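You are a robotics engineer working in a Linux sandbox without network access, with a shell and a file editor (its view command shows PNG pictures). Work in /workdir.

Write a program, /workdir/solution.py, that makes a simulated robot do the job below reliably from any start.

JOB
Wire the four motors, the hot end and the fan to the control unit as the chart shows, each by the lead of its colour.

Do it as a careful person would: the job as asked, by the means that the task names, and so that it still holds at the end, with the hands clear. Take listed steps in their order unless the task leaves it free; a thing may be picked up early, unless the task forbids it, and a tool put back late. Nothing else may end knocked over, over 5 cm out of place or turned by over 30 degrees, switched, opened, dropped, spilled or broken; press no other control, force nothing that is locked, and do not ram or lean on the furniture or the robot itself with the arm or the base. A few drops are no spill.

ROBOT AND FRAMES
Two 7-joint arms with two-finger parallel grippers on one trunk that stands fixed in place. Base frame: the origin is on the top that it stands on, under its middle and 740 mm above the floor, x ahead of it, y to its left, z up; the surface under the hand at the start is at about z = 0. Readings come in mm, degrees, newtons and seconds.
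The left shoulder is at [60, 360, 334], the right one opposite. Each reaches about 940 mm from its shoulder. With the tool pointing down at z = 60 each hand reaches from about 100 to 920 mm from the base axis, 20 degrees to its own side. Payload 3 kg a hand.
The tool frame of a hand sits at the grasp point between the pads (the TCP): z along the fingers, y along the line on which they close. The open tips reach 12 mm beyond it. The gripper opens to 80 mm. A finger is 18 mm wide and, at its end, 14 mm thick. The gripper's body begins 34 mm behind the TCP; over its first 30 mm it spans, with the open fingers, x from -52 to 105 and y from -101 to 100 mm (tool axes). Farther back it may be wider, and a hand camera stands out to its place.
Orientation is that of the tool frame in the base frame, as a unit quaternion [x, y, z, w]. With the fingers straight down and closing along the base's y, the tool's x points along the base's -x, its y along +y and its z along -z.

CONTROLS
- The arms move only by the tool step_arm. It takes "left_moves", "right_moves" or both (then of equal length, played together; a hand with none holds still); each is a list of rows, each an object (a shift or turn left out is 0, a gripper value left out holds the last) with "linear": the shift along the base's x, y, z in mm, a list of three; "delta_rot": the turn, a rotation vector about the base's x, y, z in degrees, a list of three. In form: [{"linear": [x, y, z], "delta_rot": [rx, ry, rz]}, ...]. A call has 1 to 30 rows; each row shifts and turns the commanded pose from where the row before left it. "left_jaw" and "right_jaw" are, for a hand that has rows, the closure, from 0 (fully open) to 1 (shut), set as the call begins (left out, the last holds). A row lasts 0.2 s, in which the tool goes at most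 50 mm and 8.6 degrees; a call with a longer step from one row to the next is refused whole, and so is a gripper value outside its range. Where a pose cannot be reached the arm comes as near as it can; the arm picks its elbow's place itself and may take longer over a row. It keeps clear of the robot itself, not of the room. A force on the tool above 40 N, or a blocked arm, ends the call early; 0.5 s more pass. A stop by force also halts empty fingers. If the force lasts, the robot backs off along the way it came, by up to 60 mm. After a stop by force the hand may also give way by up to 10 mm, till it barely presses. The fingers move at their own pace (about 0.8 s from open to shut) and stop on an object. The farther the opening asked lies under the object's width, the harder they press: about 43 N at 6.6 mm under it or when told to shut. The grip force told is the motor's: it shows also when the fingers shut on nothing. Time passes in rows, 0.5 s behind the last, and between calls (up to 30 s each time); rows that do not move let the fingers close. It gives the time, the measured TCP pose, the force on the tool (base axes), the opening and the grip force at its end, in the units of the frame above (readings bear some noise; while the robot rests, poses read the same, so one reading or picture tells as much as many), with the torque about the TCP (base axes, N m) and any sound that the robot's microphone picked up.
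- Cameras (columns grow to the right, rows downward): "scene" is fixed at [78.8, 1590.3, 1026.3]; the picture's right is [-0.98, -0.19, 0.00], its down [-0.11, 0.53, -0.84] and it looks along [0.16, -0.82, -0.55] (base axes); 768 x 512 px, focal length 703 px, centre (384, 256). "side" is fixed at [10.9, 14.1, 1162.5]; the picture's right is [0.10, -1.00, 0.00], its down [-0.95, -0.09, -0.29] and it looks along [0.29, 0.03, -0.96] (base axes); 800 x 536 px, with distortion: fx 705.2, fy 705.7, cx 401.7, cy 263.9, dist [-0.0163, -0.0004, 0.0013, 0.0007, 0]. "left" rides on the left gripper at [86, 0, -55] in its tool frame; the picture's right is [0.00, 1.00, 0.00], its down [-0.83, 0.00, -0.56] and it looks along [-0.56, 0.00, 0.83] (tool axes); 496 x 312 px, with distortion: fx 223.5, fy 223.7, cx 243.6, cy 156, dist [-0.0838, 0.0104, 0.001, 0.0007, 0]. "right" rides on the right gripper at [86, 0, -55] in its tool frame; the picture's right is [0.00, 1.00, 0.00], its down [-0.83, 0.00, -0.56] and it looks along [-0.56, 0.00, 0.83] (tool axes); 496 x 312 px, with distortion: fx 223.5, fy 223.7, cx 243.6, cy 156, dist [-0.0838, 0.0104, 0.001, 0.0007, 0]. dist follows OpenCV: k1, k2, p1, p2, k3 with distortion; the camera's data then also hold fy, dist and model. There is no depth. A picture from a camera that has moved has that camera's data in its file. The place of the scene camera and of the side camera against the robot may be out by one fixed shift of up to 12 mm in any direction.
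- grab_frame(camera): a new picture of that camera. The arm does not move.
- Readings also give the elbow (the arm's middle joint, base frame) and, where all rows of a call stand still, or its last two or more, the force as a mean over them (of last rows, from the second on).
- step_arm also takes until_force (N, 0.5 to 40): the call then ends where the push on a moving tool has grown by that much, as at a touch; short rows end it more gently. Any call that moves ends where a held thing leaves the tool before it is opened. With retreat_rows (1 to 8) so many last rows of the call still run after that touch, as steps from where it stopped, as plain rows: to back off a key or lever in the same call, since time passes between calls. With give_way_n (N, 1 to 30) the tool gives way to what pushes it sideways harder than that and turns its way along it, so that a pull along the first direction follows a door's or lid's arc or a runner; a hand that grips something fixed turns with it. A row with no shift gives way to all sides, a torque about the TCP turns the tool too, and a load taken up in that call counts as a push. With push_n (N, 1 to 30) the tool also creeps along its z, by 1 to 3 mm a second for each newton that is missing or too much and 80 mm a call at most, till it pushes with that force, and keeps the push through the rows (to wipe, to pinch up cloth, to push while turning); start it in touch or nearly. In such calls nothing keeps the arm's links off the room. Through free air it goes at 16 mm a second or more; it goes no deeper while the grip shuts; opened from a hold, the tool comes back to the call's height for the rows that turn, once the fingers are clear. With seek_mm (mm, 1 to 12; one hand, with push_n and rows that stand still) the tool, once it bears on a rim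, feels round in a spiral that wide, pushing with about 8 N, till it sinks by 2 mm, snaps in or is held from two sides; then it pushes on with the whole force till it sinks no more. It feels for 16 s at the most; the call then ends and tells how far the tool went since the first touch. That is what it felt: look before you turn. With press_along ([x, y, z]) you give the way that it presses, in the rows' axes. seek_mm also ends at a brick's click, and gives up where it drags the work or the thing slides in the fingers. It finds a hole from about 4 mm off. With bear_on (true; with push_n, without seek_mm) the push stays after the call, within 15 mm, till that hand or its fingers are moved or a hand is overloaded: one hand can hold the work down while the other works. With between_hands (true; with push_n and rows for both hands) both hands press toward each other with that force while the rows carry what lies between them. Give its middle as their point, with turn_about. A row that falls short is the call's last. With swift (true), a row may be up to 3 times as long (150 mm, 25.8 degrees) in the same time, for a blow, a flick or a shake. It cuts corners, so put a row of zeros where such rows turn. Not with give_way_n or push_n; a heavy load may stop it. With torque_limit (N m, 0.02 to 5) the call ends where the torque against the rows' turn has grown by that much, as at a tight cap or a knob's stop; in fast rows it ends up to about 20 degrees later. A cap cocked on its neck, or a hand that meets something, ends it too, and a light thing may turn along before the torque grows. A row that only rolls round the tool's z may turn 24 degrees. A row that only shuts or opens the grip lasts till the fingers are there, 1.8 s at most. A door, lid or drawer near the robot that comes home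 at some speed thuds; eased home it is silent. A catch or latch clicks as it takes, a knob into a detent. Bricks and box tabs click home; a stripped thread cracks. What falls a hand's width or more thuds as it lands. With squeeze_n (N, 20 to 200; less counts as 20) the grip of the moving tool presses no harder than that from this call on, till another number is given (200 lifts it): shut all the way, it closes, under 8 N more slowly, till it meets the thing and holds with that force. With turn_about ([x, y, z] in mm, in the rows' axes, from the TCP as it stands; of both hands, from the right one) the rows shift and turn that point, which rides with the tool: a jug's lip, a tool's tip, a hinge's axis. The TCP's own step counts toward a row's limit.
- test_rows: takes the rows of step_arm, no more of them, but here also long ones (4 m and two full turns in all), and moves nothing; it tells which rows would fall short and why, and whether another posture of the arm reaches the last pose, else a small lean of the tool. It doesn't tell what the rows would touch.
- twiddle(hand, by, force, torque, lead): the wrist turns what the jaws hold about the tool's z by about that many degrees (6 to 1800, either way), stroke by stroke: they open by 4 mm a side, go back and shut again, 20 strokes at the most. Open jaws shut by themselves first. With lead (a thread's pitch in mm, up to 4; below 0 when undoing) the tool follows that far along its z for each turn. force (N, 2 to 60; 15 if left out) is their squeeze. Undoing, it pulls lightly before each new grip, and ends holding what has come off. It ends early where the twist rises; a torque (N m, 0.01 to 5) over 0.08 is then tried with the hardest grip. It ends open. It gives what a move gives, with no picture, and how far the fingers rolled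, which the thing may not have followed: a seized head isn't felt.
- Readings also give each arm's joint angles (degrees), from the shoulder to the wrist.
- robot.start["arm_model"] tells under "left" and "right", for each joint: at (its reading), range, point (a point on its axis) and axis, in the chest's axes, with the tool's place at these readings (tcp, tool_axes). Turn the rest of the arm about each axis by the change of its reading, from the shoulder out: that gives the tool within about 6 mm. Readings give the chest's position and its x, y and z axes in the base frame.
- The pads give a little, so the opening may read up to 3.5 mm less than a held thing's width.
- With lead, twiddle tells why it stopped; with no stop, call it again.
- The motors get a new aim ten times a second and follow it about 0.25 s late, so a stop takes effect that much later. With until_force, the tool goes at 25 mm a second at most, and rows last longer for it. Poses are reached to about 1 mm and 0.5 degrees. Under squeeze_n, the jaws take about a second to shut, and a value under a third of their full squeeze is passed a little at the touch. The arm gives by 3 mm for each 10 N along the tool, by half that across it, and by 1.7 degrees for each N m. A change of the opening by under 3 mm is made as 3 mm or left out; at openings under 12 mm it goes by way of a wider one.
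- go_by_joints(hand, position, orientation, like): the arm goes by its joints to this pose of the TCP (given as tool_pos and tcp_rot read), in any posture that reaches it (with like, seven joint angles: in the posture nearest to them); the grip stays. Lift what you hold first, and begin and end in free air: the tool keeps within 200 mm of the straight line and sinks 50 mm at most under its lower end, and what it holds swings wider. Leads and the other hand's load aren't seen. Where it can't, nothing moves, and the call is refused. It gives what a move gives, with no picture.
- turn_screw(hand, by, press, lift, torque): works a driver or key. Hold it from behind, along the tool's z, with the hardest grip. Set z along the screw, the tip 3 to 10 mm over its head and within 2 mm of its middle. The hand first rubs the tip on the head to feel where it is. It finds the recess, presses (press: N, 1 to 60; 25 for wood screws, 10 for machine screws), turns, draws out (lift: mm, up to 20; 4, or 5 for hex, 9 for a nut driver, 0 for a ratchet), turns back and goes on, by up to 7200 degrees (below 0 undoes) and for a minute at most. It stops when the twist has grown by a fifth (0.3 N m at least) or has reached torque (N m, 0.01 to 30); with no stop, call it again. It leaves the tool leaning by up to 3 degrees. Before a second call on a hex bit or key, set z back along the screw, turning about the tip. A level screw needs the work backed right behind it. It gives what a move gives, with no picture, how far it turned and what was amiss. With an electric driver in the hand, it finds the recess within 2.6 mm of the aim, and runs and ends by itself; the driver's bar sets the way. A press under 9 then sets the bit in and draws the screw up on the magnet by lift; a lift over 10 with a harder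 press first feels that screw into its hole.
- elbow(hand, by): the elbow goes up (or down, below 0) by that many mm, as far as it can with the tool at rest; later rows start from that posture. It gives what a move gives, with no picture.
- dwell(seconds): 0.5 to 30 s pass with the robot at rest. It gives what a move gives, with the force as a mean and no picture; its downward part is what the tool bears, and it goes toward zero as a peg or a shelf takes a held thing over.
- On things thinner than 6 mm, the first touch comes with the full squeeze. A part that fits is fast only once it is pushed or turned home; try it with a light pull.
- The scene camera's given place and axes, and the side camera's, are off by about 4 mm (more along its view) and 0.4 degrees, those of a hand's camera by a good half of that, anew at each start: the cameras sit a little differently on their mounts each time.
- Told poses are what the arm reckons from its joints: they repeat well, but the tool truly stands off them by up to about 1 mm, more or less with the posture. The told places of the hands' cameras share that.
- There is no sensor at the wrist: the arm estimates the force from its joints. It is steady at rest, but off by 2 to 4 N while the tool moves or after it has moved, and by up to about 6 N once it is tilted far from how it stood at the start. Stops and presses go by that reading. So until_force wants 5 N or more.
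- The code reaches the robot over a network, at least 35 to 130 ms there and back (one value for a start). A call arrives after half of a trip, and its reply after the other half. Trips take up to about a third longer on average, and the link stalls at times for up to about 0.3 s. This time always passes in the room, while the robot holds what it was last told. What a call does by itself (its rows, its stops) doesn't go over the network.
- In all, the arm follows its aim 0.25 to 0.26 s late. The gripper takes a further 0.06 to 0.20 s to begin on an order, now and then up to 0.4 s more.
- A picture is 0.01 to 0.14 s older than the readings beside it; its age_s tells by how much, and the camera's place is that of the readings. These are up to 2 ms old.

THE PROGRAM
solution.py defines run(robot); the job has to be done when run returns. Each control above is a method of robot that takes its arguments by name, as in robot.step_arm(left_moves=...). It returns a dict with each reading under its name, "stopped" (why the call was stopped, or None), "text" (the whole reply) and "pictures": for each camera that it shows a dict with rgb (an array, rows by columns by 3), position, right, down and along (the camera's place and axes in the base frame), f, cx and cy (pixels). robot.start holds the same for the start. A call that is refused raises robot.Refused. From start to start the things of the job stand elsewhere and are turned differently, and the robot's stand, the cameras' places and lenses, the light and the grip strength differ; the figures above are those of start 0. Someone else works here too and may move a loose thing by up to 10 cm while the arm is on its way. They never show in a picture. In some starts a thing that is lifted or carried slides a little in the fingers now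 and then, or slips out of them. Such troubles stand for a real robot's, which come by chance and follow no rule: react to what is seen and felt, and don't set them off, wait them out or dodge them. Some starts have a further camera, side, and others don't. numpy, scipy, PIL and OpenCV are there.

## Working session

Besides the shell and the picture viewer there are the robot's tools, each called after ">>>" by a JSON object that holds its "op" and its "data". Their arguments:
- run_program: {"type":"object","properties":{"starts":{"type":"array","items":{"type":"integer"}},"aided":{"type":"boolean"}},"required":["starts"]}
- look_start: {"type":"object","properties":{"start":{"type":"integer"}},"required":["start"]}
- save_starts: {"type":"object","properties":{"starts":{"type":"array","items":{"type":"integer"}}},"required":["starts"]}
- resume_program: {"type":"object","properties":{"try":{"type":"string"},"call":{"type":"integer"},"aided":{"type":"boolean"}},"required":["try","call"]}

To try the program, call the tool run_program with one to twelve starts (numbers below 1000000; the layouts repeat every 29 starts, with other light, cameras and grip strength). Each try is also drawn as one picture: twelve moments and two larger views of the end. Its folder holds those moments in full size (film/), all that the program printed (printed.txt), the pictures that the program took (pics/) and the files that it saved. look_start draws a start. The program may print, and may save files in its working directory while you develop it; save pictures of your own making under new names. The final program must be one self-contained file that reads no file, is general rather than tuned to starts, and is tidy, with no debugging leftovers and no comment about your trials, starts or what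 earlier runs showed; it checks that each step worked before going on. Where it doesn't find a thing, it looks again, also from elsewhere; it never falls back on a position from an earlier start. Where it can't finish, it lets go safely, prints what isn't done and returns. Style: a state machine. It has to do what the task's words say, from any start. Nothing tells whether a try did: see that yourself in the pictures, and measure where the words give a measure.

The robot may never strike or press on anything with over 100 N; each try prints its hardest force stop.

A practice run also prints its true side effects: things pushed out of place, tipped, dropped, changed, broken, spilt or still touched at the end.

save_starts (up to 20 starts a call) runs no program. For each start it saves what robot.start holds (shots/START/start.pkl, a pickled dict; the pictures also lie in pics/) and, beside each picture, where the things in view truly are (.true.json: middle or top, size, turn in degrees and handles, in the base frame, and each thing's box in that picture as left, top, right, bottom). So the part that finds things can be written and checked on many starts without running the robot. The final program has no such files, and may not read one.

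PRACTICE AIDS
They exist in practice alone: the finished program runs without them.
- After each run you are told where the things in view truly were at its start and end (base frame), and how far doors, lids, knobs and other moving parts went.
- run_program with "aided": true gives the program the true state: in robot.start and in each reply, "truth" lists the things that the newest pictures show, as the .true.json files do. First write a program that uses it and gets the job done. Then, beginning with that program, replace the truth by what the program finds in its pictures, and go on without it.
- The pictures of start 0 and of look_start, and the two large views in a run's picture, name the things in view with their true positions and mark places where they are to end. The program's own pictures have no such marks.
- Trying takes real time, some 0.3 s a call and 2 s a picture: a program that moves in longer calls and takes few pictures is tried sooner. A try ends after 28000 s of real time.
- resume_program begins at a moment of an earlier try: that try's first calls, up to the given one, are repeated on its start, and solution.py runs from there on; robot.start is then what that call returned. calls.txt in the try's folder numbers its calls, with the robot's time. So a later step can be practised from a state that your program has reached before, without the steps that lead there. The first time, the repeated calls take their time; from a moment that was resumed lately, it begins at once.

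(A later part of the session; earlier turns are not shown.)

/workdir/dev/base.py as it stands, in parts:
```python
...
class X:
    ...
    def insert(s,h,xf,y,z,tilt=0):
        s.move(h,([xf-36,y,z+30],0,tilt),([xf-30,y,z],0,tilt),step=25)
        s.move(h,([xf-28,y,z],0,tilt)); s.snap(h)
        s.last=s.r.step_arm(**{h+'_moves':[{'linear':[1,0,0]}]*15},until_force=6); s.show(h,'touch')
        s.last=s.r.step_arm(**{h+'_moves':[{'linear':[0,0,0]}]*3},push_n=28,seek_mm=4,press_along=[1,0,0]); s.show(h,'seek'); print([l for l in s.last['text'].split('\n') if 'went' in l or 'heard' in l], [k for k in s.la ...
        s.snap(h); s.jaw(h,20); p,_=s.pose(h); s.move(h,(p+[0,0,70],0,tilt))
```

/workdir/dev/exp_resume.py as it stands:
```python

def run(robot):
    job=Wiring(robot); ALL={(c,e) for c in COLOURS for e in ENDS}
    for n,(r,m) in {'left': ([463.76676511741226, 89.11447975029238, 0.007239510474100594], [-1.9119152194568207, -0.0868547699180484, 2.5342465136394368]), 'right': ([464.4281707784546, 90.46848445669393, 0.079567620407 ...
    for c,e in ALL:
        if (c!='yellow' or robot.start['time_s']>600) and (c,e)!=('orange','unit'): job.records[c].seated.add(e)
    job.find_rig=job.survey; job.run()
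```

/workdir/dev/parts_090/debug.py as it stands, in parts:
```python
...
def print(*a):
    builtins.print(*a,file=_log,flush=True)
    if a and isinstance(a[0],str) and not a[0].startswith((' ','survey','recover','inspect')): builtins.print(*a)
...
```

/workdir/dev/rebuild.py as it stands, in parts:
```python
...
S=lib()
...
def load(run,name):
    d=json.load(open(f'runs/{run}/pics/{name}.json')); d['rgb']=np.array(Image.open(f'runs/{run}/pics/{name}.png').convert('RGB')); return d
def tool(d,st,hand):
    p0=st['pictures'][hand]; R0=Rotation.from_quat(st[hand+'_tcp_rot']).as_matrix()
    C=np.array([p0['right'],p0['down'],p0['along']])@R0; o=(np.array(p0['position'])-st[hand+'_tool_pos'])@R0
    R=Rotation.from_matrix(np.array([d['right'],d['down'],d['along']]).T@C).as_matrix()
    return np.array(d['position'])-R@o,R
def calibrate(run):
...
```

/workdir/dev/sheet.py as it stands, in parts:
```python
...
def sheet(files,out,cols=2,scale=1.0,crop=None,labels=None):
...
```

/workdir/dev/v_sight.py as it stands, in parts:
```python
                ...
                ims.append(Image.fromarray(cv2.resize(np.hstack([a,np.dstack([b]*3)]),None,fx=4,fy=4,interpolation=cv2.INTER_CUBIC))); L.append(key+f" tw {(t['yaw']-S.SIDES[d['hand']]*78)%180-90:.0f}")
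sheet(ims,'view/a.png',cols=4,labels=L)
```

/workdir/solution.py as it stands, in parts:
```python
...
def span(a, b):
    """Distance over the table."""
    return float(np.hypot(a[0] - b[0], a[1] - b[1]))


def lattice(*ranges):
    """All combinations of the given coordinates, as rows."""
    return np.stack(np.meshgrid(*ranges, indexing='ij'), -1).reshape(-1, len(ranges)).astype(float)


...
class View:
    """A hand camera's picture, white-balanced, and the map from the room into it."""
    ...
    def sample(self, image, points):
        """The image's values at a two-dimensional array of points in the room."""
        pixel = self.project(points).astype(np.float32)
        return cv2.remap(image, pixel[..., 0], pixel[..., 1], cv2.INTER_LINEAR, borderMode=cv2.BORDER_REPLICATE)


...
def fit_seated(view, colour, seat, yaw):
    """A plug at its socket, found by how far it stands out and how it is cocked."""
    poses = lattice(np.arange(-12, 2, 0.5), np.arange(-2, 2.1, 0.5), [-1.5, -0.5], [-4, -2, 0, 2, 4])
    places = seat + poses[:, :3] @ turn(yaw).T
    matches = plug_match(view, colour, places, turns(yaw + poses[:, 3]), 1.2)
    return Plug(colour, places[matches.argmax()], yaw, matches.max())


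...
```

>>> {"op": "run_program", "data": {"starts": [20022,20023,20024,20025,20026,20027,20028,20029,20030,20031,20032,20033]}}

```text
start 20022: the program ran to its end; ended at 805 s after 460 calls; force stops 0; side effects: none; picture: runs/090_start20022/film.png
truly, at the start (base frame, mm): red lead middle [163.0, 233.0, 3.0]; red plug middle [151.0, 51.0, 6.0], turned 176.0 degrees; red plug middle [176.0, 416.0, 6.0], turned -4.0 degrees; green lead middle [394.0, 256.0, 6.0]; green plug middle [399.0, 73.0, 6.0], turned -180.0 degrees; green plug middle [398.0, 439.0, 6.0], turned 0.0 degrees; blue lead middle [425.0, 368.0, 3.0]; blue plug middle [376.0, 192.0, 6.0], turned 164.0 degrees; blue plug middle [474.0, 545.0, 6.0], turned -16.0 degrees; yellow lead middle [153.0, -62.0, 3.0]; yellow plug middle [130.0, -244.0, 6.0], turned 175.0 degrees; yellow plug middle [168.0, 121.0, 8.0], turned -8.0 degrees; orange lead middle [204.0, -66.0, 3.0]; orange plug middle [170.0, -246.0, 6.0], turned 170.0 degrees; orange plug middle [237.0, 114.0, 6.0], turned -10.0 degrees; purple lead middle [391.0, -189.0, 3.0]
truly, at the end (base frame, mm): red lead middle [358.0, 199.0, 19.0]; red plug middle [454.0, 170.0, 36.0], turned -89.0 degrees; red plug middle [454.0, 240.0, 36.0], turned -91.0 degrees; green lead middle [385.0, 270.0, 22.0]; green plug middle [453.0, 137.0, 37.0], turned -88.0 degrees; green plug middle [454.0, 400.0, 36.0], turned -89.0 degrees; blue lead middle [374.0, 211.0, 17.0]; blue plug middle [453.0, 107.0, 36.0], turned -93.0 degrees; blue plug middle [454.0, 320.0, 36.0], turned -90.0 degrees; yellow lead middle [373.0, -31.0, 27.0]; yellow plug middle [454.0, 74.0, 37.0], turned 90.0 degrees; yellow plug middle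 [454.0, -140.0, 37.0], turned -90.0 degrees; orange lead middle [386.0, -87.0, 21.0]; orange plug middle [454.0, 41.0, 37.0], turned -88.0 degrees; orange plug middle [454.0, -220.0, 36.0], turned -91.0 degrees; purple lead middle [371.0, 6.0, 21.0]
All six leads are wired.

start 20023: the program ran to its end; ended at 712 s after 423 calls; force stops 0; side effects: none; picture: runs/090_start20023/film.png
truly, at the start (base frame, mm): red lead middle [190.0, 123.0, 3.0]; red plug middle [203.0, -60.0, 6.0], turned -176.0 degrees; red plug middle [176.0, 305.0, 6.0], turned 4.0 degrees; green lead middle [258.0, 181.0, 3.0]; green plug middle [255.0, -1.0, 6.0], turned -173.0 degrees; green plug middle [288.0, 361.0, 6.0], turned -13.0 degrees; blue lead middle [435.0, 241.0, 3.0]; blue plug middle [453.0, 59.0, 6.0], turned -175.0 degrees; blue plug middle [418.0, 423.0, 6.0], turned 5.0 degrees; yellow lead middle [212.0, -222.0, 3.0]; yellow plug middle [170.0, -400.0, 6.0], turned 167.0 degrees; yellow plug middle [253.0, -43.0, 6.0], turned -13.0 degrees; orange lead middle [258.0, -292.0, 3.0]; orange plug middle [218.0, -470.0, 6.0], turned 167.0 degrees; orange plug middle [299.0, -113.0, 6.0], turned -13.0 degrees; purple lead middle [407.0, -324.0, 3.0]
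truly, at the end (base frame, mm): red lead middle [359.0, 51.0, 19.0]; red plug middle [454.0, 90.0, 37.0], turned -90.0 degrees; red plug middle [454.0, 20.0, 36.0], turned -89.0 degrees; green lead middle [387.0, 120.0, 23.0]; green plug middle [454.0, 250.0, 36.0], turned -90.0 degrees; green plug middle [454.0, -13.0, 36.0], turned -88.0 degrees; blue lead middle [374.0, 64.0, 16.0]; blue plug middle [454.0, -44.0, 36.0], turned -91.0 degrees; blue plug middle [454.0, 170.0, 36.0], turned -90.0 degrees; yellow lead middle [373.0, -185.0, 21.0]; yellow plug middle [454.0, -76.0, 36.0], turned -91.0 degrees; yellow plug middle [454.0, -290.0, 36.0], turned -90.0 degrees; orange lead middle [385.0, -237.0, 25.0]; orange plug middle [454.0, -108.0, 36.0], turned -90.0 degrees; orange plug middle [453.0, -369.0, 35.0], turned -92.0 degrees; purple lead middle [361.0, -191.0, 17.0]
All six leads are wired.

start 20024: the program ran to its end; ended at 706 s after 396 calls; force stops 0; side effects: none; picture: runs/090_start20024/film.png
truly, at the start (base frame, mm): red lead middle [234.0, 211.0, 3.0]; red plug middle [197.0, 31.0, 6.0], turned 168.0 degrees; red plug middle [271.0, 390.0, 6.0], turned -12.0 degrees; green lead middle [327.0, 334.0, 3.0]; green plug middle [318.0, 151.0, 6.0], turned 177.0 degrees; green plug middle [336.0, 517.0, 6.0], turned -3.0 degrees; blue lead middle [392.0, 165.0, 3.0]; blue plug middle [398.0, -18.0, 6.0], turned -178.0 degrees; blue plug middle [386.0, 348.0, 6.0], turned 2.0 degrees; yellow lead middle [299.0, -122.0, 3.0]; yellow plug middle [289.0, -305.0, 6.0], turned 177.0 degrees; yellow plug middle [310.0, 61.0, 6.0], turned -3.0 degrees; orange lead middle [405.0, -84.0, 3.0]; orange plug middle [400.0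, -267.0, 6.0], turned 179.0 degrees; orange plug middle [410.0, 99.0, 6.0], turned -1.0 degrees; purple lead middle [388.0, -244.0, 3.0]
truly, at the end (base frame, mm): red lead middle [358.0, 149.0, 17.0]; red plug middle [454.0, 121.0, 36.0], turned -92.0 degrees; red plug middle [454.0, 190.0, 36.0], turned -90.0 degrees; green lead middle [385.0, 221.0, 26.0]; green plug middle [454.0, 88.0, 36.0], turned -90.0 degrees; green plug middle [454.0, 350.0, 36.0], turned -90.0 degrees; blue lead middle [372.0, 163.0, 22.0]; blue plug middle [454.0, 270.0, 36.0], turned -90.0 degrees; blue plug middle [454.0, 55.0, 36.0], turned -88.0 degrees; yellow lead middle [372.0, -86.0, 22.0]; yellow plug middle [454.0, 24.0, 36.0], turned -89.0 degrees; yellow plug middle [454.0, -190.0, 36.0], turned -90.0 degrees; orange lead middle [386.0, -138.0, 25.0]; orange plug middle [454.0, -8.0, 36.0], turned -89.0 degrees; orange plug middle [454.0, -270.0, 36.0], turned -91.0 degrees; purple lead middle [360.0, -71.0, 16.0]
All six leads are wired.

start 20025: the program ran to its end; ended at 643 s after 380 calls; force stops 0; side effects: none; picture: runs/090_start20025/film.png
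truly, at the start (base frame, mm): red lead middle [215.0, 53.0, 3.0]; red plug middle [185.0, -127.0, 6.0], turned 170.0 degrees; red plug middle [246.0, 233.0, 6.0], turned -10.0 degrees; green lead middle [266.0, 200.0, 3.0]; green plug middle [234.0, 20.0, 6.0], turned 170.0 degrees; green plug middle [299.0, 380.0, 6.0], turned -10.0 degrees; blue lead middle [432.0, 254.0, 3.0]; blue plug middle [457.0, 73.0, 6.0], turned -172.0 degrees; blue plug middle [408.0, 436.0, 6.0], turned 8.0 degrees; yellow lead middle [170.0, -245.0, 3.0]; yellow plug middle [197.0, -426.0, 6.0], turned -171.0 degrees; yellow plug middle [143.0, -64.0, 6.0], turned 9.0 degrees; orange lead middle [384.0, -205.0, 6.0]; orange plug middle [393.0, -388.0, 6.0], turned -178.0 degrees; orange plug middle [378.0, -23.0, 6.0], turned 2.0 degrees; purple lead middle [326.0, -262.0, 3.0]
truly, at the end (base frame, mm): red lead middle [359.0, 52.0, 19.0]; red plug middle [454.0, 91.0, 36.0], turned -92.0 degrees; red plug middle [454.0, 20.0, 36.0], turned -90.0 degrees; green lead middle [387.0, 121.0, 24.0]; green plug middle [454.0, -12.0, 36.0], turned -91.0 degrees; green plug middle [454.0, 250.0, 37.0], turned -90.0 degrees; blue lead middle [374.0, 64.0, 17.0]; blue plug middle [454.0, -44.0, 36.0], turned -91.0 degrees; blue plug middle [454.0, 170.0, 36.0], turned -90.0 degrees; yellow lead middle [373.0, -184.0, 25.0]; yellow plug middle [454.0, -290.0, 37.0], turned 89.0 degrees; yellow plug middle [454.0, -76.0, 37.0], turned 90.0 degrees; orange lead middle [387.0, -240.0, 19.0]; orange plug middle [453.0, -109.0, 37.0], turned -87.0 degrees; orange plug middle [454.0, -370.0, 36.0], turned -90.0 degrees; purple lead middle [361.0, -189.0, 17.0]
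All six leads are wired.

start 20026: the program ran to its end; ended at 677 s after 391 calls; force stops 0; side effects: none; picture: runs/090_start20026/film.png
truly, at the start (base frame, mm): red lead middle [359.0, 370.0, 3.0]; red plug middle [387.0, 189.0, 8.0], turned -171.0 degrees; red plug middle [326.0, 550.0, 6.0], turned 10.0 degrees; green lead middle [194.0, 186.0, 3.0]; green plug middle [179.0, 4.0, 6.0], turned 175.0 degrees; green plug middle [208.0, 369.0, 6.0], turned -5.0 degrees; blue lead middle [403.0, 210.0, 3.0]; blue plug middle [415.0, 27.0, 6.0], turned -177.0 degrees; blue plug middle [391.0, 393.0, 6.0], turned 4.0 degrees; yellow lead middle [155.0, -56.0, 3.0]; yellow plug middle [179.0, -238.0, 6.0], turned -173.0 degrees; yellow plug middle [131.0, 125.0, 6.0], turned 7.0 degrees; orange lead middle [417.0, -293.0, 3.0]; orange plug middle [377.0, -472.0, 6.0], turned 167.0 degrees; orange plug middle [457.0, -115.0, 6.0], turned -13.0 degrees; purple lead middle [228.0, -113.0, 3.0]
truly, at the end (base frame, mm): red lead middle [359.0, 153.0, 17.0]; red plug middle [454.0, 121.0, 36.0], turned -92.0 degrees; red plug middle [454.0, 190.0, 36.0], turned -91.0 degrees; green lead middle [386.0, 220.0, 27.0]; green plug middle [454.0, 350.0, 37.0], turned -89.0 degrees; green plug middle [454.0, 88.0, 36.0], turned -90.0 degrees; blue lead middle [374.0, 162.0, 18.0]; blue plug middle [454.0, 270.0, 37.0], turned -89.0 degrees; blue plug middle [454.0, 55.0, 36.0], turned -88.0 degrees; yellow lead middle [372.0, -86.0, 23.0]; yellow plug middle [454.0, 24.0, 36.0], turned -89.0 degrees; yellow plug middle [454.0, -190.0, 36.0], turned -90.0 degrees; orange lead middle [389.0, -138.0, 16.0]; orange plug middle [454.0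, -270.0, 36.0], turned -90.0 degrees; orange plug middle [454.0, -9.0, 36.0], turned -88.0 degrees; purple lead middle [361.0, -90.0, 17.0]
All six leads are wired.

start 20027: the program ran to its end; ended at 584 s after 334 calls; force stops 0; side effects: none; picture: runs/090_start20027/film.png
truly, at the start (base frame, mm): red lead middle [180.0, 71.0, 3.0]; red plug middle [194.0, -112.0, 6.0], turned -176.0 degrees; red plug middle [165.0, 253.0, 6.0], turned 4.0 degrees; green lead middle [392.0, 34.0, 4.0]; green plug middle [431.0, -143.0, 6.0], turned -174.0 degrees; green plug middle [305.0, 189.0, 6.0], turned 44.0 degrees; blue lead middle [381.0, 156.0, 3.0]; blue plug middle [359.0, -25.0, 6.0], turned 176.0 degrees; blue plug middle [392.0, 338.0, 6.0], turned 1.0 degrees; yellow lead middle [179.0, -209.0, 3.0]; yellow plug middle [225.0, -386.0, 6.0], turned -165.0 degrees; yellow plug middle [132.0, -32.0, 6.0], turned 15.0 degrees; orange lead middle [251.0, -230.0, 3.0]; orange plug middle [289.0, -409.0, 6.0], turned -168.0 degrees; orange plug middle [214.0, -51.0, 6.0], turned 12.0 degrees; purple lead middle [338.0, -259.0, 3.0]
truly, at the end (base frame, mm): red lead middle [359.0, 52.0, 18.0]; red plug middle [454.0, 90.0, 36.0], turned -90.0 degrees; red plug middle [454.0, 20.0, 36.0], turned -90.0 degrees; green lead middle [388.0, 119.0, 20.0]; green plug middle [454.0, 250.0, 36.0], turned -89.0 degrees; green plug middle [454.0, -13.0, 36.0], turned -88.0 degrees; blue lead middle [373.0, 64.0, 18.0]; blue plug middle [454.0, 170.0, 36.0], turned -90.0 degrees; blue plug middle [454.0, -44.0, 37.0], turned -90.0 degrees; yellow lead middle [372.0, -184.0, 21.0]; yellow plug middle [454.0, -290.0, 36.0], turned -90.0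 degrees; yellow plug middle [454.0, -77.0, 37.0], turned -88.0 degrees; orange lead middle [385.0, -237.0, 24.0]; orange plug middle [454.0, -370.0, 36.0], turned -90.0 degrees; orange plug middle [454.0, -108.0, 36.0], turned -89.0 degrees; purple lead middle [360.0, -188.0, 15.0]
All six leads are wired.

start 20028: the program ran to its end; ended at 629 s after 372 calls; force stops 0; side effects: none; picture: runs/090_start20028/film.png
truly, at the start (base frame, mm): red lead middle [204.0, 192.0, 3.0]; red plug middle [195.0, 9.0, 6.0], turned 177.0 degrees; red plug middle [213.0, 375.0, 6.0], turned -3.0 degrees; green lead middle [358.0, 258.0, 3.0]; green plug middle [318.0, 80.0, 6.0], turned 167.0 degrees; green plug middle [398.0, 437.0, 6.0], turned -13.0 degrees; blue lead middle [433.0, 306.0, 3.0]; blue plug middle [420.0, 124.0, 6.0], turned 176.0 degrees; blue plug middle [445.0, 489.0, 6.0], turned -4.0 degrees; yellow lead middle [298.0, -247.0, 3.0]; yellow plug middle [313.0, -430.0, 6.0], turned -175.0 degrees; yellow plug middle [283.0, -65.0, 6.0], turned 5.0 degrees; orange lead middle [429.0, -274.0, 3.0]; orange plug middle [434.0, -457.0, 6.0], turned -178.0 degrees; orange plug middle [423.0, -91.0, 6.0], turned 2.0 degrees; purple lead middle [325.0, -136.0, 3.0]
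truly, at the end (base frame, mm): red lead middle [358.0, 150.0, 20.0]; red plug middle [454.0, 120.0, 36.0], turned -90.0 degrees; red plug middle [453.0, 190.0, 37.0], turned -91.0 degrees; green lead middle [386.0, 222.0, 22.0]; green plug middle [454.0, 350.0, 36.0], turned -90.0 degrees; green plug middle [454.0, 88.0, 36.0], turned -91.0 degrees; blue lead middle [374.0, 160.0, 17.0]; blue plug middle [454.0, 55.0, 36.0], turned -88.0 degrees; blue plug middle [453.0, 269.0, 37.0], turned -88.0 degrees; yellow lead middle [374.0, -85.0, 18.0]; yellow plug middle [454.0, 24.0, 36.0], turned -89.0 degrees; yellow plug middle [454.0, -190.0, 36.0], turned -90.0 degrees; orange lead middle [389.0, -137.0, 17.0]; orange plug middle [454.0, -270.0, 36.0], turned -90.0 degrees; orange plug middle [454.0, -8.0, 37.0], turned -90.0 degrees; purple lead middle [361.0, -90.0, 19.0]
All six leads are wired.

start 20029: the program ran to its end; ended at 633 s after 380 calls; force stops 0; side effects: none; picture: runs/090_start20029/film.png
truly, at the start (base frame, mm): red lead middle [153.0, 60.0, 3.0]; red plug middle [140.0, -123.0, 6.0], turned 176.0 degrees; red plug middle [165.0, 242.0, 6.0], turned -4.0 degrees; green lead middle [266.0, 178.0, 3.0]; green plug middle [279.0, -5.0, 6.0], turned -176.0 degrees; green plug middle [253.0, 360.0, 6.0], turned 4.0 degrees; blue lead middle [356.0, 220.0, 3.0]; blue plug middle [332.0, 39.0, 6.0], turned 172.0 degrees; blue plug middle [381.0, 402.0, 6.0], turned -8.0 degrees; yellow lead middle [322.0, -354.0, 3.0]; yellow plug middle [362.0, -533.0, 6.0], turned -167.0 degrees; yellow plug middle [283.0, -175.0, 6.0], turned 13.0 degrees; orange lead middle [214.0, -198.0, 3.0]; orange plug middle [196.0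, -381.0, 6.0], turned 175.0 degrees; orange plug middle [231.0, -16.0, 6.0], turned -5.0 degrees; purple lead middle [373.0, -201.0, 3.0]
truly, at the end (base frame, mm): red lead middle [359.0, 49.0, 19.0]; red plug middle [454.0, 90.0, 36.0], turned -90.0 degrees; red plug middle [454.0, 20.0, 37.0], turned -89.0 degrees; green lead middle [385.0, 121.0, 22.0]; green plug middle [454.0, 250.0, 36.0], turned -89.0 degrees; green plug middle [454.0, -12.0, 37.0], turned -91.0 degrees; blue lead middle [375.0, 60.0, 18.0]; blue plug middle [454.0, -44.0, 37.0], turned -89.0 degrees; blue plug middle [454.0, 170.0, 36.0], turned -90.0 degrees; yellow lead middle [372.0, -184.0, 23.0]; yellow plug middle [454.0, -290.0, 36.0], turned -90.0 degrees; yellow plug middle [453.0, -75.0, 37.0], turned -92.0 degrees; orange lead middle [385.0, -237.0, 26.0]; orange plug middle [454.0, -370.0, 36.0], turned -90.0 degrees; orange plug middle [454.0, -108.0, 35.0], turned -90.0 degrees; purple lead middle [360.0, -187.0, 16.0]
All six leads are wired.

start 20030: the program ran to its end; ended at 641 s after 361 calls; force stops 0; side effects: none; picture: runs/090_start20030/film.png
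truly, at the start (base frame, mm): red lead middle [302.0, 361.0, 3.0]; red plug middle [234.0, 191.0, 6.0], turned 158.0 degrees; red plug middle [369.0, 531.0, 6.0], turned -22.0 degrees; green lead middle [371.0, 225.0, 3.0]; green plug middle [396.0, 46.0, 6.0], turned -177.0 degrees; green plug middle [302.0, 391.0, 6.0], turned 31.0 degrees; blue lead middle [351.0, 237.0, 4.0]; blue plug middle [316.0, 59.0, 6.0], turned 171.0 degrees; blue plug middle [365.0, 418.0, 6.0], turned 5.0 degrees; yellow lead middle [223.0, -228.0, 3.0]; yellow plug middle [239.0, -410.0, 6.0], turned -175.0 degrees; yellow plug middle [208.0, -46.0, 6.0], turned 5.0 degrees; orange lead middle [289.0, -220.0, 3.0]; orange plug middle [279.0, -403.0, 6.0], turned 177.0 degrees; orange plug middle [299.0, -37.0, 6.0], turned -3.0 degrees; purple lead middle [440.0, -210.0, 3.0]
truly, at the end (base frame, mm): red lead middle [358.0, 152.0, 19.0]; red plug middle [454.0, 120.0, 36.0], turned -90.0 degrees; red plug middle [454.0, 190.0, 36.0], turned -90.0 degrees; green lead middle [386.0, 220.0, 23.0]; green plug middle [454.0, 88.0, 36.0], turned -89.0 degrees; green plug middle [454.0, 350.0, 36.0], turned -89.0 degrees; blue lead middle [374.0, 164.0, 17.0]; blue plug middle [454.0, 56.0, 36.0], turned -90.0 degrees; blue plug middle [454.0, 270.0, 37.0], turned -90.0 degrees; yellow lead middle [372.0, -87.0, 20.0]; yellow plug middle [454.0, 23.0, 36.0], turned -87.0 degrees; yellow plug middle [454.0, -190.0, 36.0], turned -91.0 degrees; orange lead middle [386.0, -138.0, 24.0]; orange plug middle [454.0, -8.0, 36.0], turned -90.0 degrees; orange plug middle [454.0, -270.0, 36.0], turned -90.0 degrees; purple lead middle [362.0, -64.0, 15.0]
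All six leads are wired.

start 20031: the program ran to its end; ended at 658 s after 396 calls; force stops 0; side effects: none; picture: runs/090_start20031/film.png
truly, at the start (base frame, mm): red lead middle [227.0, 281.0, 3.0]; red plug middle [222.0, 98.0, 6.0], turned 178.0 degrees; red plug middle [232.0, 464.0, 6.0], turned -2.0 degrees; green lead middle [431.0, 224.0, 3.0]; green plug middle [450.0, 42.0, 6.0], turned -174.0 degrees; green plug middle [413.0, 406.0, 6.0], turned 6.0 degrees; blue lead middle [324.0, 262.0, 3.0]; blue plug middle [323.0, 79.0, 6.0], turned 180.0 degrees; blue plug middle [325.0, 445.0, 6.0], turned 0.0 degrees; yellow lead middle [231.0, -97.0, 3.0]; yellow plug middle [181.0, -273.0, 6.0], turned 164.0 degrees; yellow plug middle [282.0, 79.0, 6.0], turned -16.0 degrees; orange lead middle [388.0, -301.0, 4.0]; orange plug middle [349.0, -479.0, 6.0], turned 174.0 degrees; orange plug middle [435.0, -125.0, 6.0], turned -11.0 degrees; purple lead middle [380.0, -247.0, 3.0]
truly, at the end (base frame, mm): red lead middle [359.0, 151.0, 18.0]; red plug middle [454.0, 190.0, 36.0], turned -90.0 degrees; red plug middle [454.0, 120.0, 36.0], turned -89.0 degrees; green lead middle [388.0, 220.0, 20.0]; green plug middle [454.0, 87.0, 36.0], turned -88.0 degrees; green plug middle [454.0, 350.0, 36.0], turned -89.0 degrees; blue lead middle [373.0, 164.0, 18.0]; blue plug middle [454.0, 270.0, 36.0], turned -90.0 degrees; blue plug middle [454.0, 56.0, 37.0], turned -90.0 degrees; yellow lead middle [373.0, -85.0, 22.0]; yellow plug middle [454.0, 24.0, 37.0], turned -90.0 degrees; yellow plug middle [454.0, -190.0, 36.0], turned -90.0 degrees; orange lead middle [390.0, -139.0, 23.0]; orange plug middle [454.0,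 -270.0, 36.0], turned 89.0 degrees; orange plug middle [454.0, -9.0, 36.0], turned 92.0 degrees; purple lead middle [361.0, -87.0, 15.0]
All six leads are wired.

start 20032: the program ran to its end; ended at 735 s after 442 calls; force stops 0; side effects: none; picture: runs/090_start20032/film.png
truly, at the start (base frame, mm): red lead middle [253.0, 237.0, 3.0]; red plug middle [266.0, 55.0, 6.0], turned -176.0 degrees; red plug middle [240.0, 420.0, 6.0], turned 4.0 degrees; green lead middle [390.0, 340.0, 4.0]; green plug middle [436.0, 164.0, 6.0], turned -166.0 degrees; green plug middle [346.0, 518.0, 6.0], turned 14.0 degrees; blue lead middle [412.0, 258.0, 3.0]; blue plug middle [409.0, 76.0, 6.0], turned 178.0 degrees; blue plug middle [418.0, 441.0, 6.0], turned -4.0 degrees; yellow lead middle [192.0, -129.0, 3.0]; yellow plug middle [212.0, -311.0, 6.0], turned -174.0 degrees; yellow plug middle [172.0, 53.0, 6.0], turned 6.0 degrees; orange lead middle [385.0, -286.0, 3.0]; orange plug middle [395.0, -103.0, 6.0], turned -3.0 degrees; purple lead middle [419.0, -208.0, 3.0]; purple plug middle [432.0, -391.0, 6.0], turned -176.0 degrees
truly, at the end (base frame, mm): red lead middle [359.0, 152.0, 19.0]; red plug middle [454.0, 190.0, 36.0], turned -90.0 degrees; red plug middle [453.0, 120.0, 37.0], turned -90.0 degrees; green lead middle [388.0, 220.0, 19.0]; green plug middle [454.0, 88.0, 37.0], turned -89.0 degrees; green plug middle [454.0, 350.0, 36.0], turned -90.0 degrees; blue lead middle [374.0, 164.0, 17.0]; blue plug middle [453.0, 57.0, 37.0], turned -93.0 degrees; blue plug middle [454.0, 270.0, 36.0], turned -90.0 degrees; yellow lead middle [374.0, -81.0, 22.0]; yellow plug middle [453.0, -190.0, 37.0], turned 90.0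 degrees; yellow plug middle [454.0, 24.0, 37.0], turned 90.0 degrees; orange lead middle [387.0, -138.0, 21.0]; orange plug middle [454.0, -270.0, 36.0], turned -91.0 degrees; orange plug middle [454.0, -8.0, 37.0], turned -89.0 degrees; purple lead middle [360.0, -82.0, 14.0]
All six leads are wired.

start 20033: the program ran to its end; ended at 834 s after 474 calls; force stops 0; side effects: none; picture: runs/090_start20033/film.png
truly, at the start (base frame, mm): red lead middle [341.0, 72.0, 3.0]; red plug middle [401.0, -101.0, 6.0], turned -161.0 degrees; red plug middle [281.0, 245.0, 6.0], turned 19.0 degrees; green lead middle [243.0, 197.0, 3.0]; green plug middle [207.0, 16.0, 6.0], turned 163.0 degrees; green plug middle [313.0, 367.0, 6.0], turned -17.0 degrees; blue lead middle [452.0, 175.0, 3.0]; blue plug middle [428.0, -6.0, 6.0], turned 173.0 degrees; blue plug middle [475.0, 357.0, 6.0], turned -7.0 degrees; yellow lead middle [292.0, -188.0, 4.0]; yellow plug middle [248.0, -365.0, 6.0], turned 167.0 degrees; yellow plug middle [333.0, -10.0, 6.0], turned -12.0 degrees; orange lead middle [293.0, -224.0, 3.0]; orange plug middle [321.0, -405.0, 6.0], turned -171.0 degrees; orange plug middle [263.0, -44.0, 6.0], turned 9.0 degrees; purple lead middle [356.0, -290.0, 3.0]
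truly, at the end (base frame, mm): red lead middle [357.0, 58.0, 25.0]; red plug middle [454.0, 90.0, 36.0], turned -90.0 degrees; red plug middle [454.0, 20.0, 36.0], turned 89.0 degrees; green lead middle [380.0, 117.0, 33.0]; green plug middle [454.0, -12.0, 36.0], turned -90.0 degrees; green plug middle [453.0, 249.0, 37.0], turned -86.0 degrees; blue lead middle [374.0, 60.0, 17.0]; blue plug middle [454.0, -45.0, 36.0], turned -87.0 degrees; blue plug middle [454.0, 170.0, 37.0], turned -89.0 degrees; yellow lead middle [372.0, -185.0, 24.0]; yellow plug middle [453.0, -76.0, 37.0], turned -90.0 degrees; yellow plug middle [454.0, -290.0, 36.0], turned -91.0 degrees; orange lead middle [387.0, -237.0, 22.0]; orange plug middle [454.0, -370.0, 37.0], turned -91.0 degrees; orange plug middle [454.0, -108.0, 37.0], turned -90.0 degrees; purple lead middle [361.0, -190.0, 17.0]
Setback: the right arm did not arrive: stopped in row 3 (right hand): the held thing left the tool; the commanded pose is now the measured one
All six leads are wired.
```

```bash
cd /workdir; cmp solution.py dev/final_090.py && echo same; cat > dev/t_end.py <<'E'
# the right hand's last close views of the purple sockets: t_end.py RUN
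import sys; sys.path.insert(0,'dev')
from rebuild import *
ims=[];lab=[]
for d in sorted(glob.glob(f'runs/{sys.argv[1]}_start*')):
    run=d[5:]; st,cal=calibrate(run); m,_,rig=cal['right']
    names=sorted((f.split('/')[-1][:-4] for f in glob.glob(d+'/pics/*_right.png')),key=lambda n:int(n.split('_')[0]))[-3:]
    vs=[S.View(load(run,n),tool(load(run,n),st,'right')[1]@m) for n in names]
    row=[];txt=''
    for end in S.ENDS:
        seat=rig.seat('purple',end); v=min(vs,key=lambda v:S.span(v.origin,seat))
        xs=np.arange(32,-40,-0.45); ys=np.arange(40,-40,-0.45)
        G=seat+S.lattice(xs,ys,[5.5]).reshape(len(xs),len(ys),3)
        row.append(np.clip(v.sample(v.rgb,G),0,255).astype(np.uint8))
        p=S.fit_seated(v,'purple',seat,rig.yaw); txt+=f' {end[0]} {(p.p-seat)[0]:.1f}'
    ims.append(Image.fromarray(np.hstack(row))); lab.append(run[9:]+txt)
sheet(ims,'view/a.png',cols=4,labels=lab); print(lab)
E
python dev/t_end.py 090
```

```text
sameTraceback (most recent call last):
  File "/workdir/dev/t_end.py", line 6, in <module>
    run=d[5:]; st,cal=calibrate(run); m,_,rig=cal['right']
                      ~~~~~~~~~^^^^^
  File "/workdir/dev/rebuild.py", line 22, in calibrate
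    out[hand]=(m,*S.fit_rig(vs,rig))
                  ~~~~~~~~~^^^^^^^^
  File "/tmp/sol.py", line 560, in fit_rig
    place, match = search(score, [*rig.origin[:2], rig.yaw], [3, 4, 1])
                   ~~~~~~^^^^^^^^^^^^^^^^^^^^^^^^^^^^^^^^^^^^^^^^^^^^^^
  File "/tmp/sol.py", line 516, in search
    best = candidates[np.argsort(score(candidates, blur))[-count // 8:]]
                                 ~~~~~^^^^^^^^^^^^^^^^^^
  File "/tmp/sol.py", line 557, in score
    return np.mean([edge_match(view, view.white, model, poses * [1, 1, 0], turns(poses[:, 2]), blur)
                    ~~~~~~~~~~^^^^^^^^^^^^^^^^^^^^^^^^^^^^^^^^^^^^^^^^^^^^^^^^^^^^^^^^^^^^^^^^^^^^^^
  File "/tmp/sol.py", line 504, in edge_match
    rise = view.sample(image, points + step) - view.sample(image, points - step)
           ~~~~~~~~~~~^^^^^^^^^^^^^^^^^^^^^^
  File "/tmp/sol.py", line 457, in sample
    return cv2.remap(image, pixel[..., 0], pixel[..., 1], cv2.INTER_LINEAR, borderMode=cv2.BORDER_REPLICATE)
           ~~~~~~~~~^^^^^^^^^^^^^^^^^^^^^^^^^^^^^^^^^^^^^^^^^^^^^^^^^^^^^^^^^^^^^^^^^^^^^^^^^^^^^^^^^^^^^^^^
cv2.error: OpenCV(4.12.0) /io/opencv/modules/imgproc/src/imgwarp.cpp:1703: error: (-215:Assertion failed) !_map1.empty() in function 'remap'
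```

View /workdir/view/a.png

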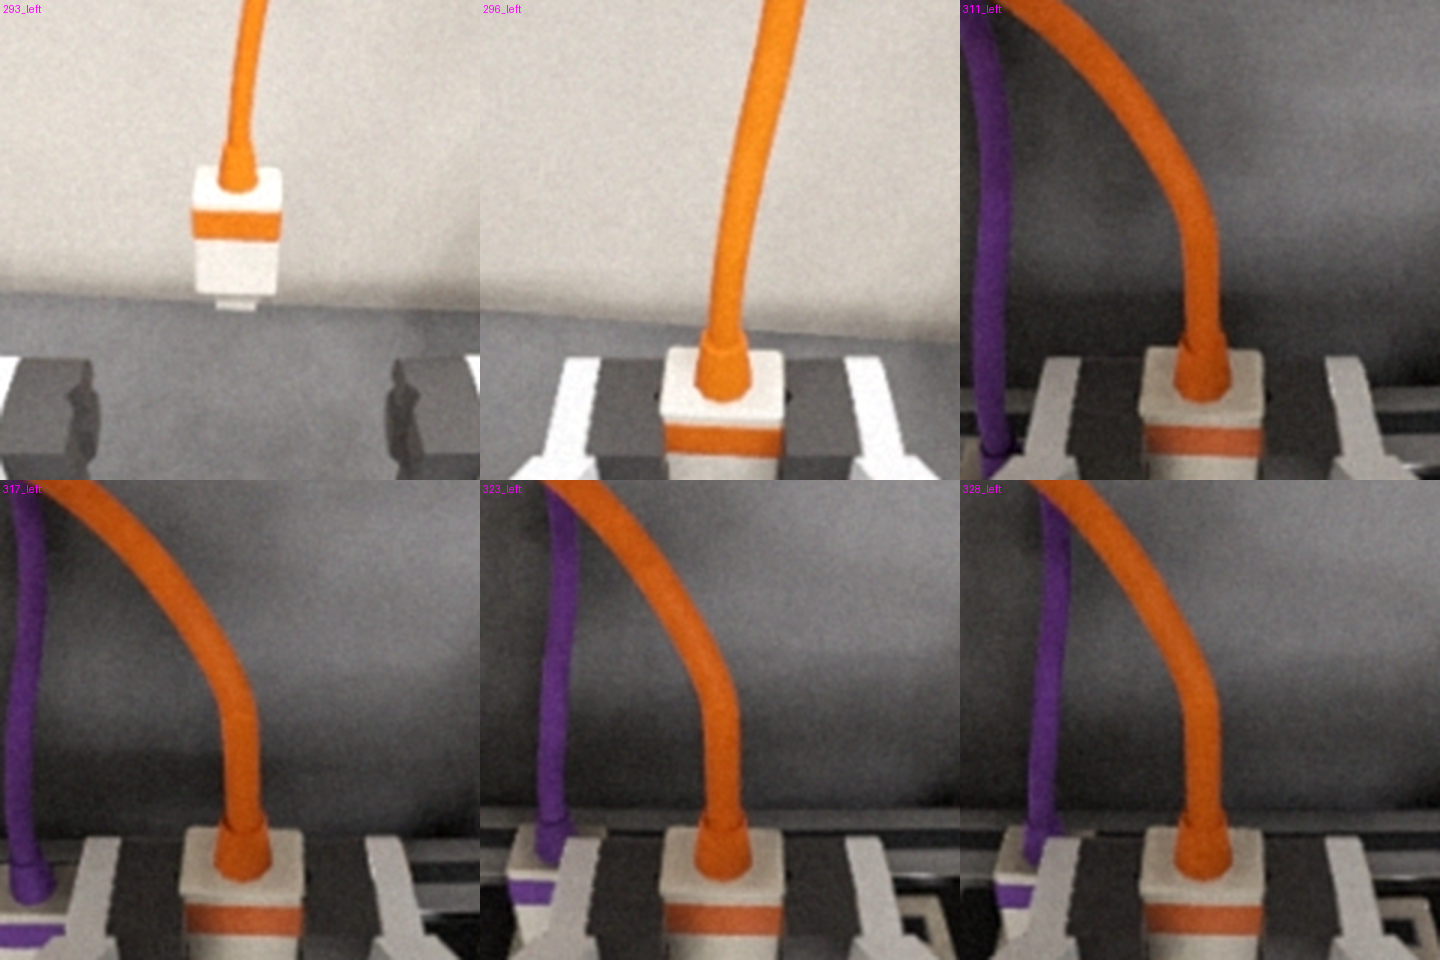

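View /workdir/runs/090_start20033/film.png

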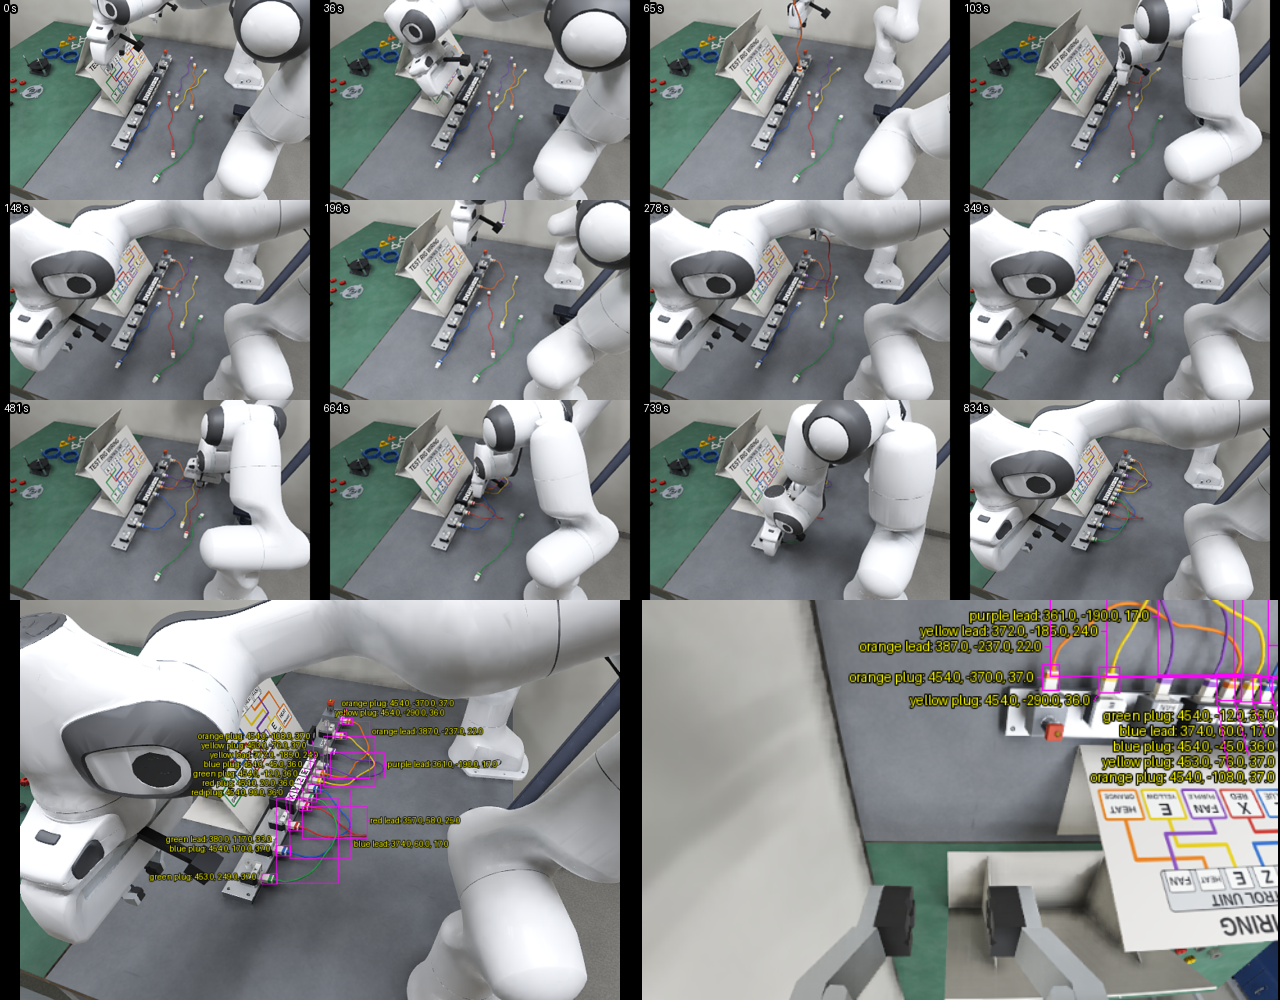

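```bash
cd /workdir && cmp solution.py dev/final_090.py && echo same && cat dev/rebuild.py && echo ------- && cat dev/t_end.py && ls
```

```text
same
# calibration of an unaided try from its saved pictures
import sys,json; sys.path.insert(0,'dev')
from data import *
S=lib()
CAM=np.array([[0,1,0],[-0.83,0,-0.56],[-0.56,0,0.83]])
def load(run,name):
    d=json.load(open(f'runs/{run}/pics/{name}.json')); d['rgb']=np.array(Image.open(f'runs/{run}/pics/{name}.png').convert('RGB')); return d
def tool(d,st,hand):
    p0=st['pictures'][hand]; R0=Rotation.from_quat(st[hand+'_tcp_rot']).as_matrix()
    C=np.array([p0['right'],p0['down'],p0['along']])@R0; o=(np.array(p0['position'])-st[hand+'_tool_pos'])@R0
    R=Rotation.from_matrix(np.array([d['right'],d['down'],d['along']]).T@C).as_matrix()
    return np.array(d['position'])-R@o,R
def calibrate(run):
    s=int(run.split('start')[1]); st=pickle.load(open(f'shots/{s%29}/start.pkl','rb'))
    names=sorted(f.split('/')[-1][:-4] for f in glob.glob(f'runs/{run}/pics/*.png'))[4:]
    out={}
    sp=[S.spot_unit(S.View(load(run,n))) for n in names[:4]]; rig=max(sp,key=lambda x:x[0])[1]
    for hand in S.SIDES:
        sh=[(S.View(load(run,n)),*tool(load(run,n),st,hand)) for n in names[:4] if hand in n]
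        m=S.fit_mount(sh)
        vs=[S.View(load(run,n),tool(load(run,n),st,hand)[1]@m) for n in names[4:8] if hand in n]
        out[hand]=(m,*S.fit_rig(vs,rig))
    return st,out
if __name__=='__main__':
    run='086_start20018'; st,cal=calibrate(run)
    for h,(m,match,r) in cal.items(): print(h,m,match,r.origin,r.yaw)
    held=S.in_hand('orange',S.Grip(4,9.5,0,44)); print(held)
    for n in ['296_left','311_left','317_left','323_left','328_left']:
        d=load(run,n); p,R=tool(d,st,'left'); v=S.View(d,R@cal['left'][0])
        held=S.fit_held(v,held,p,R*[-1,1,-1]); print(n,p,held.p,round(held.yaw,1),round(held.pitch,1),round(held.match,2))
    open('dev/exp_resume.py','w').write(f'''
def run(robot):
    job=Wiring(robot); ALL={{(c,e) for c in COLOURS for e in ENDS}}
    for n,(r,m) in { {h:([*map(float,r.origin[:2]),float(r.yaw)],m.tolist()) for h,(m,_,r) in cal.items()}!r}.items(): job.arms[n].rig=job.rig=Rig(*r); job.arms[n].mount=np.array(m)
    #STATE
''')
-------
# the right hand's last close views of the purple sockets: t_end.py RUN
import sys; sys.path.insert(0,'dev')
from rebuild import *
ims=[];lab=[]
for d in sorted(glob.glob(f'runs/{sys.argv[1]}_start*')):
    run=d[5:]; st,cal=calibrate(run); m,_,rig=cal['right']
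    names=sorted((f.split('/')[-1][:-4] for f in glob.glob(d+'/pics/*_right.png')),key=lambda n:int(n.split('_')[0]))[-3:]
    vs=[S.View(load(run,n),tool(load(run,n),st,'right')[1]@m) for n in names]
    row=[];txt=''
    for end in S.ENDS:
        seat=rig.seat('purple',end); v=min(vs,key=lambda v:S.span(v.origin,seat))
        xs=np.arange(32,-40,-0.45); ys=np.arange(40,-40,-0.45)
        G=seat+S.lattice(xs,ys,[5.5]).reshape(len(xs),len(ys),3)
        row.append(np.clip(v.sample(v.rgb,G),0,255).astype(np.uint8))
        p=S.fit_seated(v,'purple',seat,rig.yaw); txt+=f' {end[0]} {(p.p-seat)[0]:.1f}'
    ims.append(Image.fromarray(np.hstack(row))); lab.append(run[9:]+txt)
sheet(ims,'view/a.png',cols=4,labels=lab); print(lab)
__pycache__
dev
pics
runs
shots
solution.py
start0
view
```

```bash
cd /workdir && wc -l dev/parts/*.py && cat dev/parts/32_fit.py
```

```text
  128 dev/parts/10_geometry.py
  282 dev/parts/20_arm.py
   68 dev/parts/30_view.py
   84 dev/parts/32_fit.py
  217 dev/parts/34_plugs.py
   77 dev/parts/36_survey.py
  374 dev/parts/40_plan.py
  580 dev/parts/50_job.py
   30 dev/parts/debug.py
   15 dev/parts/exp_common.py
 1855 total

def edges(*lines):
    """Points along lines, each given as (one end, other end, the way to its bright side)."""
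    points, ways = [], []
    for start, end, way in lines:
        count = max(2, int(np.linalg.norm(np.subtract(end, start)) / 1.5))
        points += list(np.linspace(start, end, count))
        ways += [way] * count
    return np.array([points, ways], float)


def mirrored(model):
    """An edge model together with its mirror image in y."""
    return np.concatenate([model, model * [1, -1, 1]], axis=1)


def edge_match(view, image, model, places, axes, blur, scale=40.0):
    """How well the model's edges show in the image, for each of many poses of the model.
    In a colour image any change counts, whichever side is the brighter."""
    points = places[:, None] + model[0] @ axes.transpose(0, 2, 1)
    ways = model[1] @ axes.transpose(0, 2, 1)
    rays = points - view.origin
    distance = np.linalg.norm(rays, axis=2, keepdims=True)
    across = np.sqrt(np.maximum(1 - ((rays * ways).sum(2, keepdims=True) / distance) ** 2, 0.1))
    step = ways * blur * distance / view.focus[0] / across
    rise = view.sample(image, points + step) - view.sample(image, points - step)
    if rise.ndim == 3:
        rise = np.linalg.norm(rise, axis=2)
    return (rise / (abs(rise) + scale)).mean(1)


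def search(score, guess, spread, rounds=12, count=300):
    """Maximise score(candidates, blur) near guess, from a coarse blur to a fine one."""
    random = np.random.default_rng(0)
    mean, scatter = np.array(guess, float), np.diag(np.square(spread))
    for blur in np.geomspace(3.0, 0.9, rounds):
        candidates = random.multivariate_normal(mean, scatter, count)
        best = candidates[np.argsort(score(candidates, blur))[-count // 8:]]
        mean, scatter = best.mean(0), 0.85 * np.cov(best.T) + 0.3 * scatter
    return mean, float(score(mean[None], 1.2)[0])


def fit_mount(shots):
    """How far a hand's camera sits off its told place, in the tool frame. It is judged by the
    pads of the wide open jaws in shots (view, the tool's place, the tool's axes)."""
    y = 40 + 9.3
    pads = mirrored(edges(([9, y, -4], [9, y, 9], [0, 1, 0]),
                          ([8, y - 1, -5], [-8, y - 1, -5], [0, 1, 0]),
                          ([9, y - 8, 10.3], [9, y - 1, 10.3], [0, 0, 1])))

    def score(shifts, blur):
        return np.mean([edge_match(view, view.white, pads, tcp - shifts @ axes.T, axes[None], blur)
                        for view, tcp, axes in shots], axis=0)

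    guesses = lattice([-3, 3], [0], [-3, 3])
    return max((search(score, guess, [2.5, 2.5, 2.5]) for guess in guesses), key=lambda found: found[1])[0]


def turns(yaws, pitches=0.0, rolls=0.0):
    """As turn, for arrays of angles."""
    angles = np.stack(np.broadcast_arrays(yaws, -pitches, rolls), -1)
    return Rotation.from_euler('ZYX', angles, degrees=True).as_matrix()


def fit_rig(views, rig):
    """Refine the rig's place on the rims of the empty sockets. Gives (match, Rig)."""
    rims = []
    for wire in CHART.values():
        y, z = wire.tongue / 2 + 0.8, 3.0
        rim = mirrored(edges(([0, y, 1 - z], [0, y, z - 1], [0, 1, 0]), ([0, 1, z], [0, y - 1, z], [0, 0, 1]),
                             ([0, 1, -z], [0, y - 1, -z], [0, 0, -1]),
                             ([0, 11, -7], [0, 11, 7], [0, -1, 0])))
        rims += [rim + [[[0, place, SOCKET_Z]], [[0, 0, 0]]] for place in (wire.device, wire.unit)]
    rims = np.concatenate(rims, axis=1)
    seen = [rims[:, view.shows(rig.world(rims[0])) & (abs(rig.local(view.origin)[1] - rims[0, :, 1]) < 130)]
            for view in views]

    def score(poses, blur):
        return np.mean([edge_match(view, view.white, model, poses * [1, 1, 0], turns(poses[:, 2]), blur)
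                        for view, model in zip(views, seen)], axis=0)

    place, match = search(score, [*rig.origin[:2], rig.yaw], [3, 4, 1])
    return match, Rig(*place)
```

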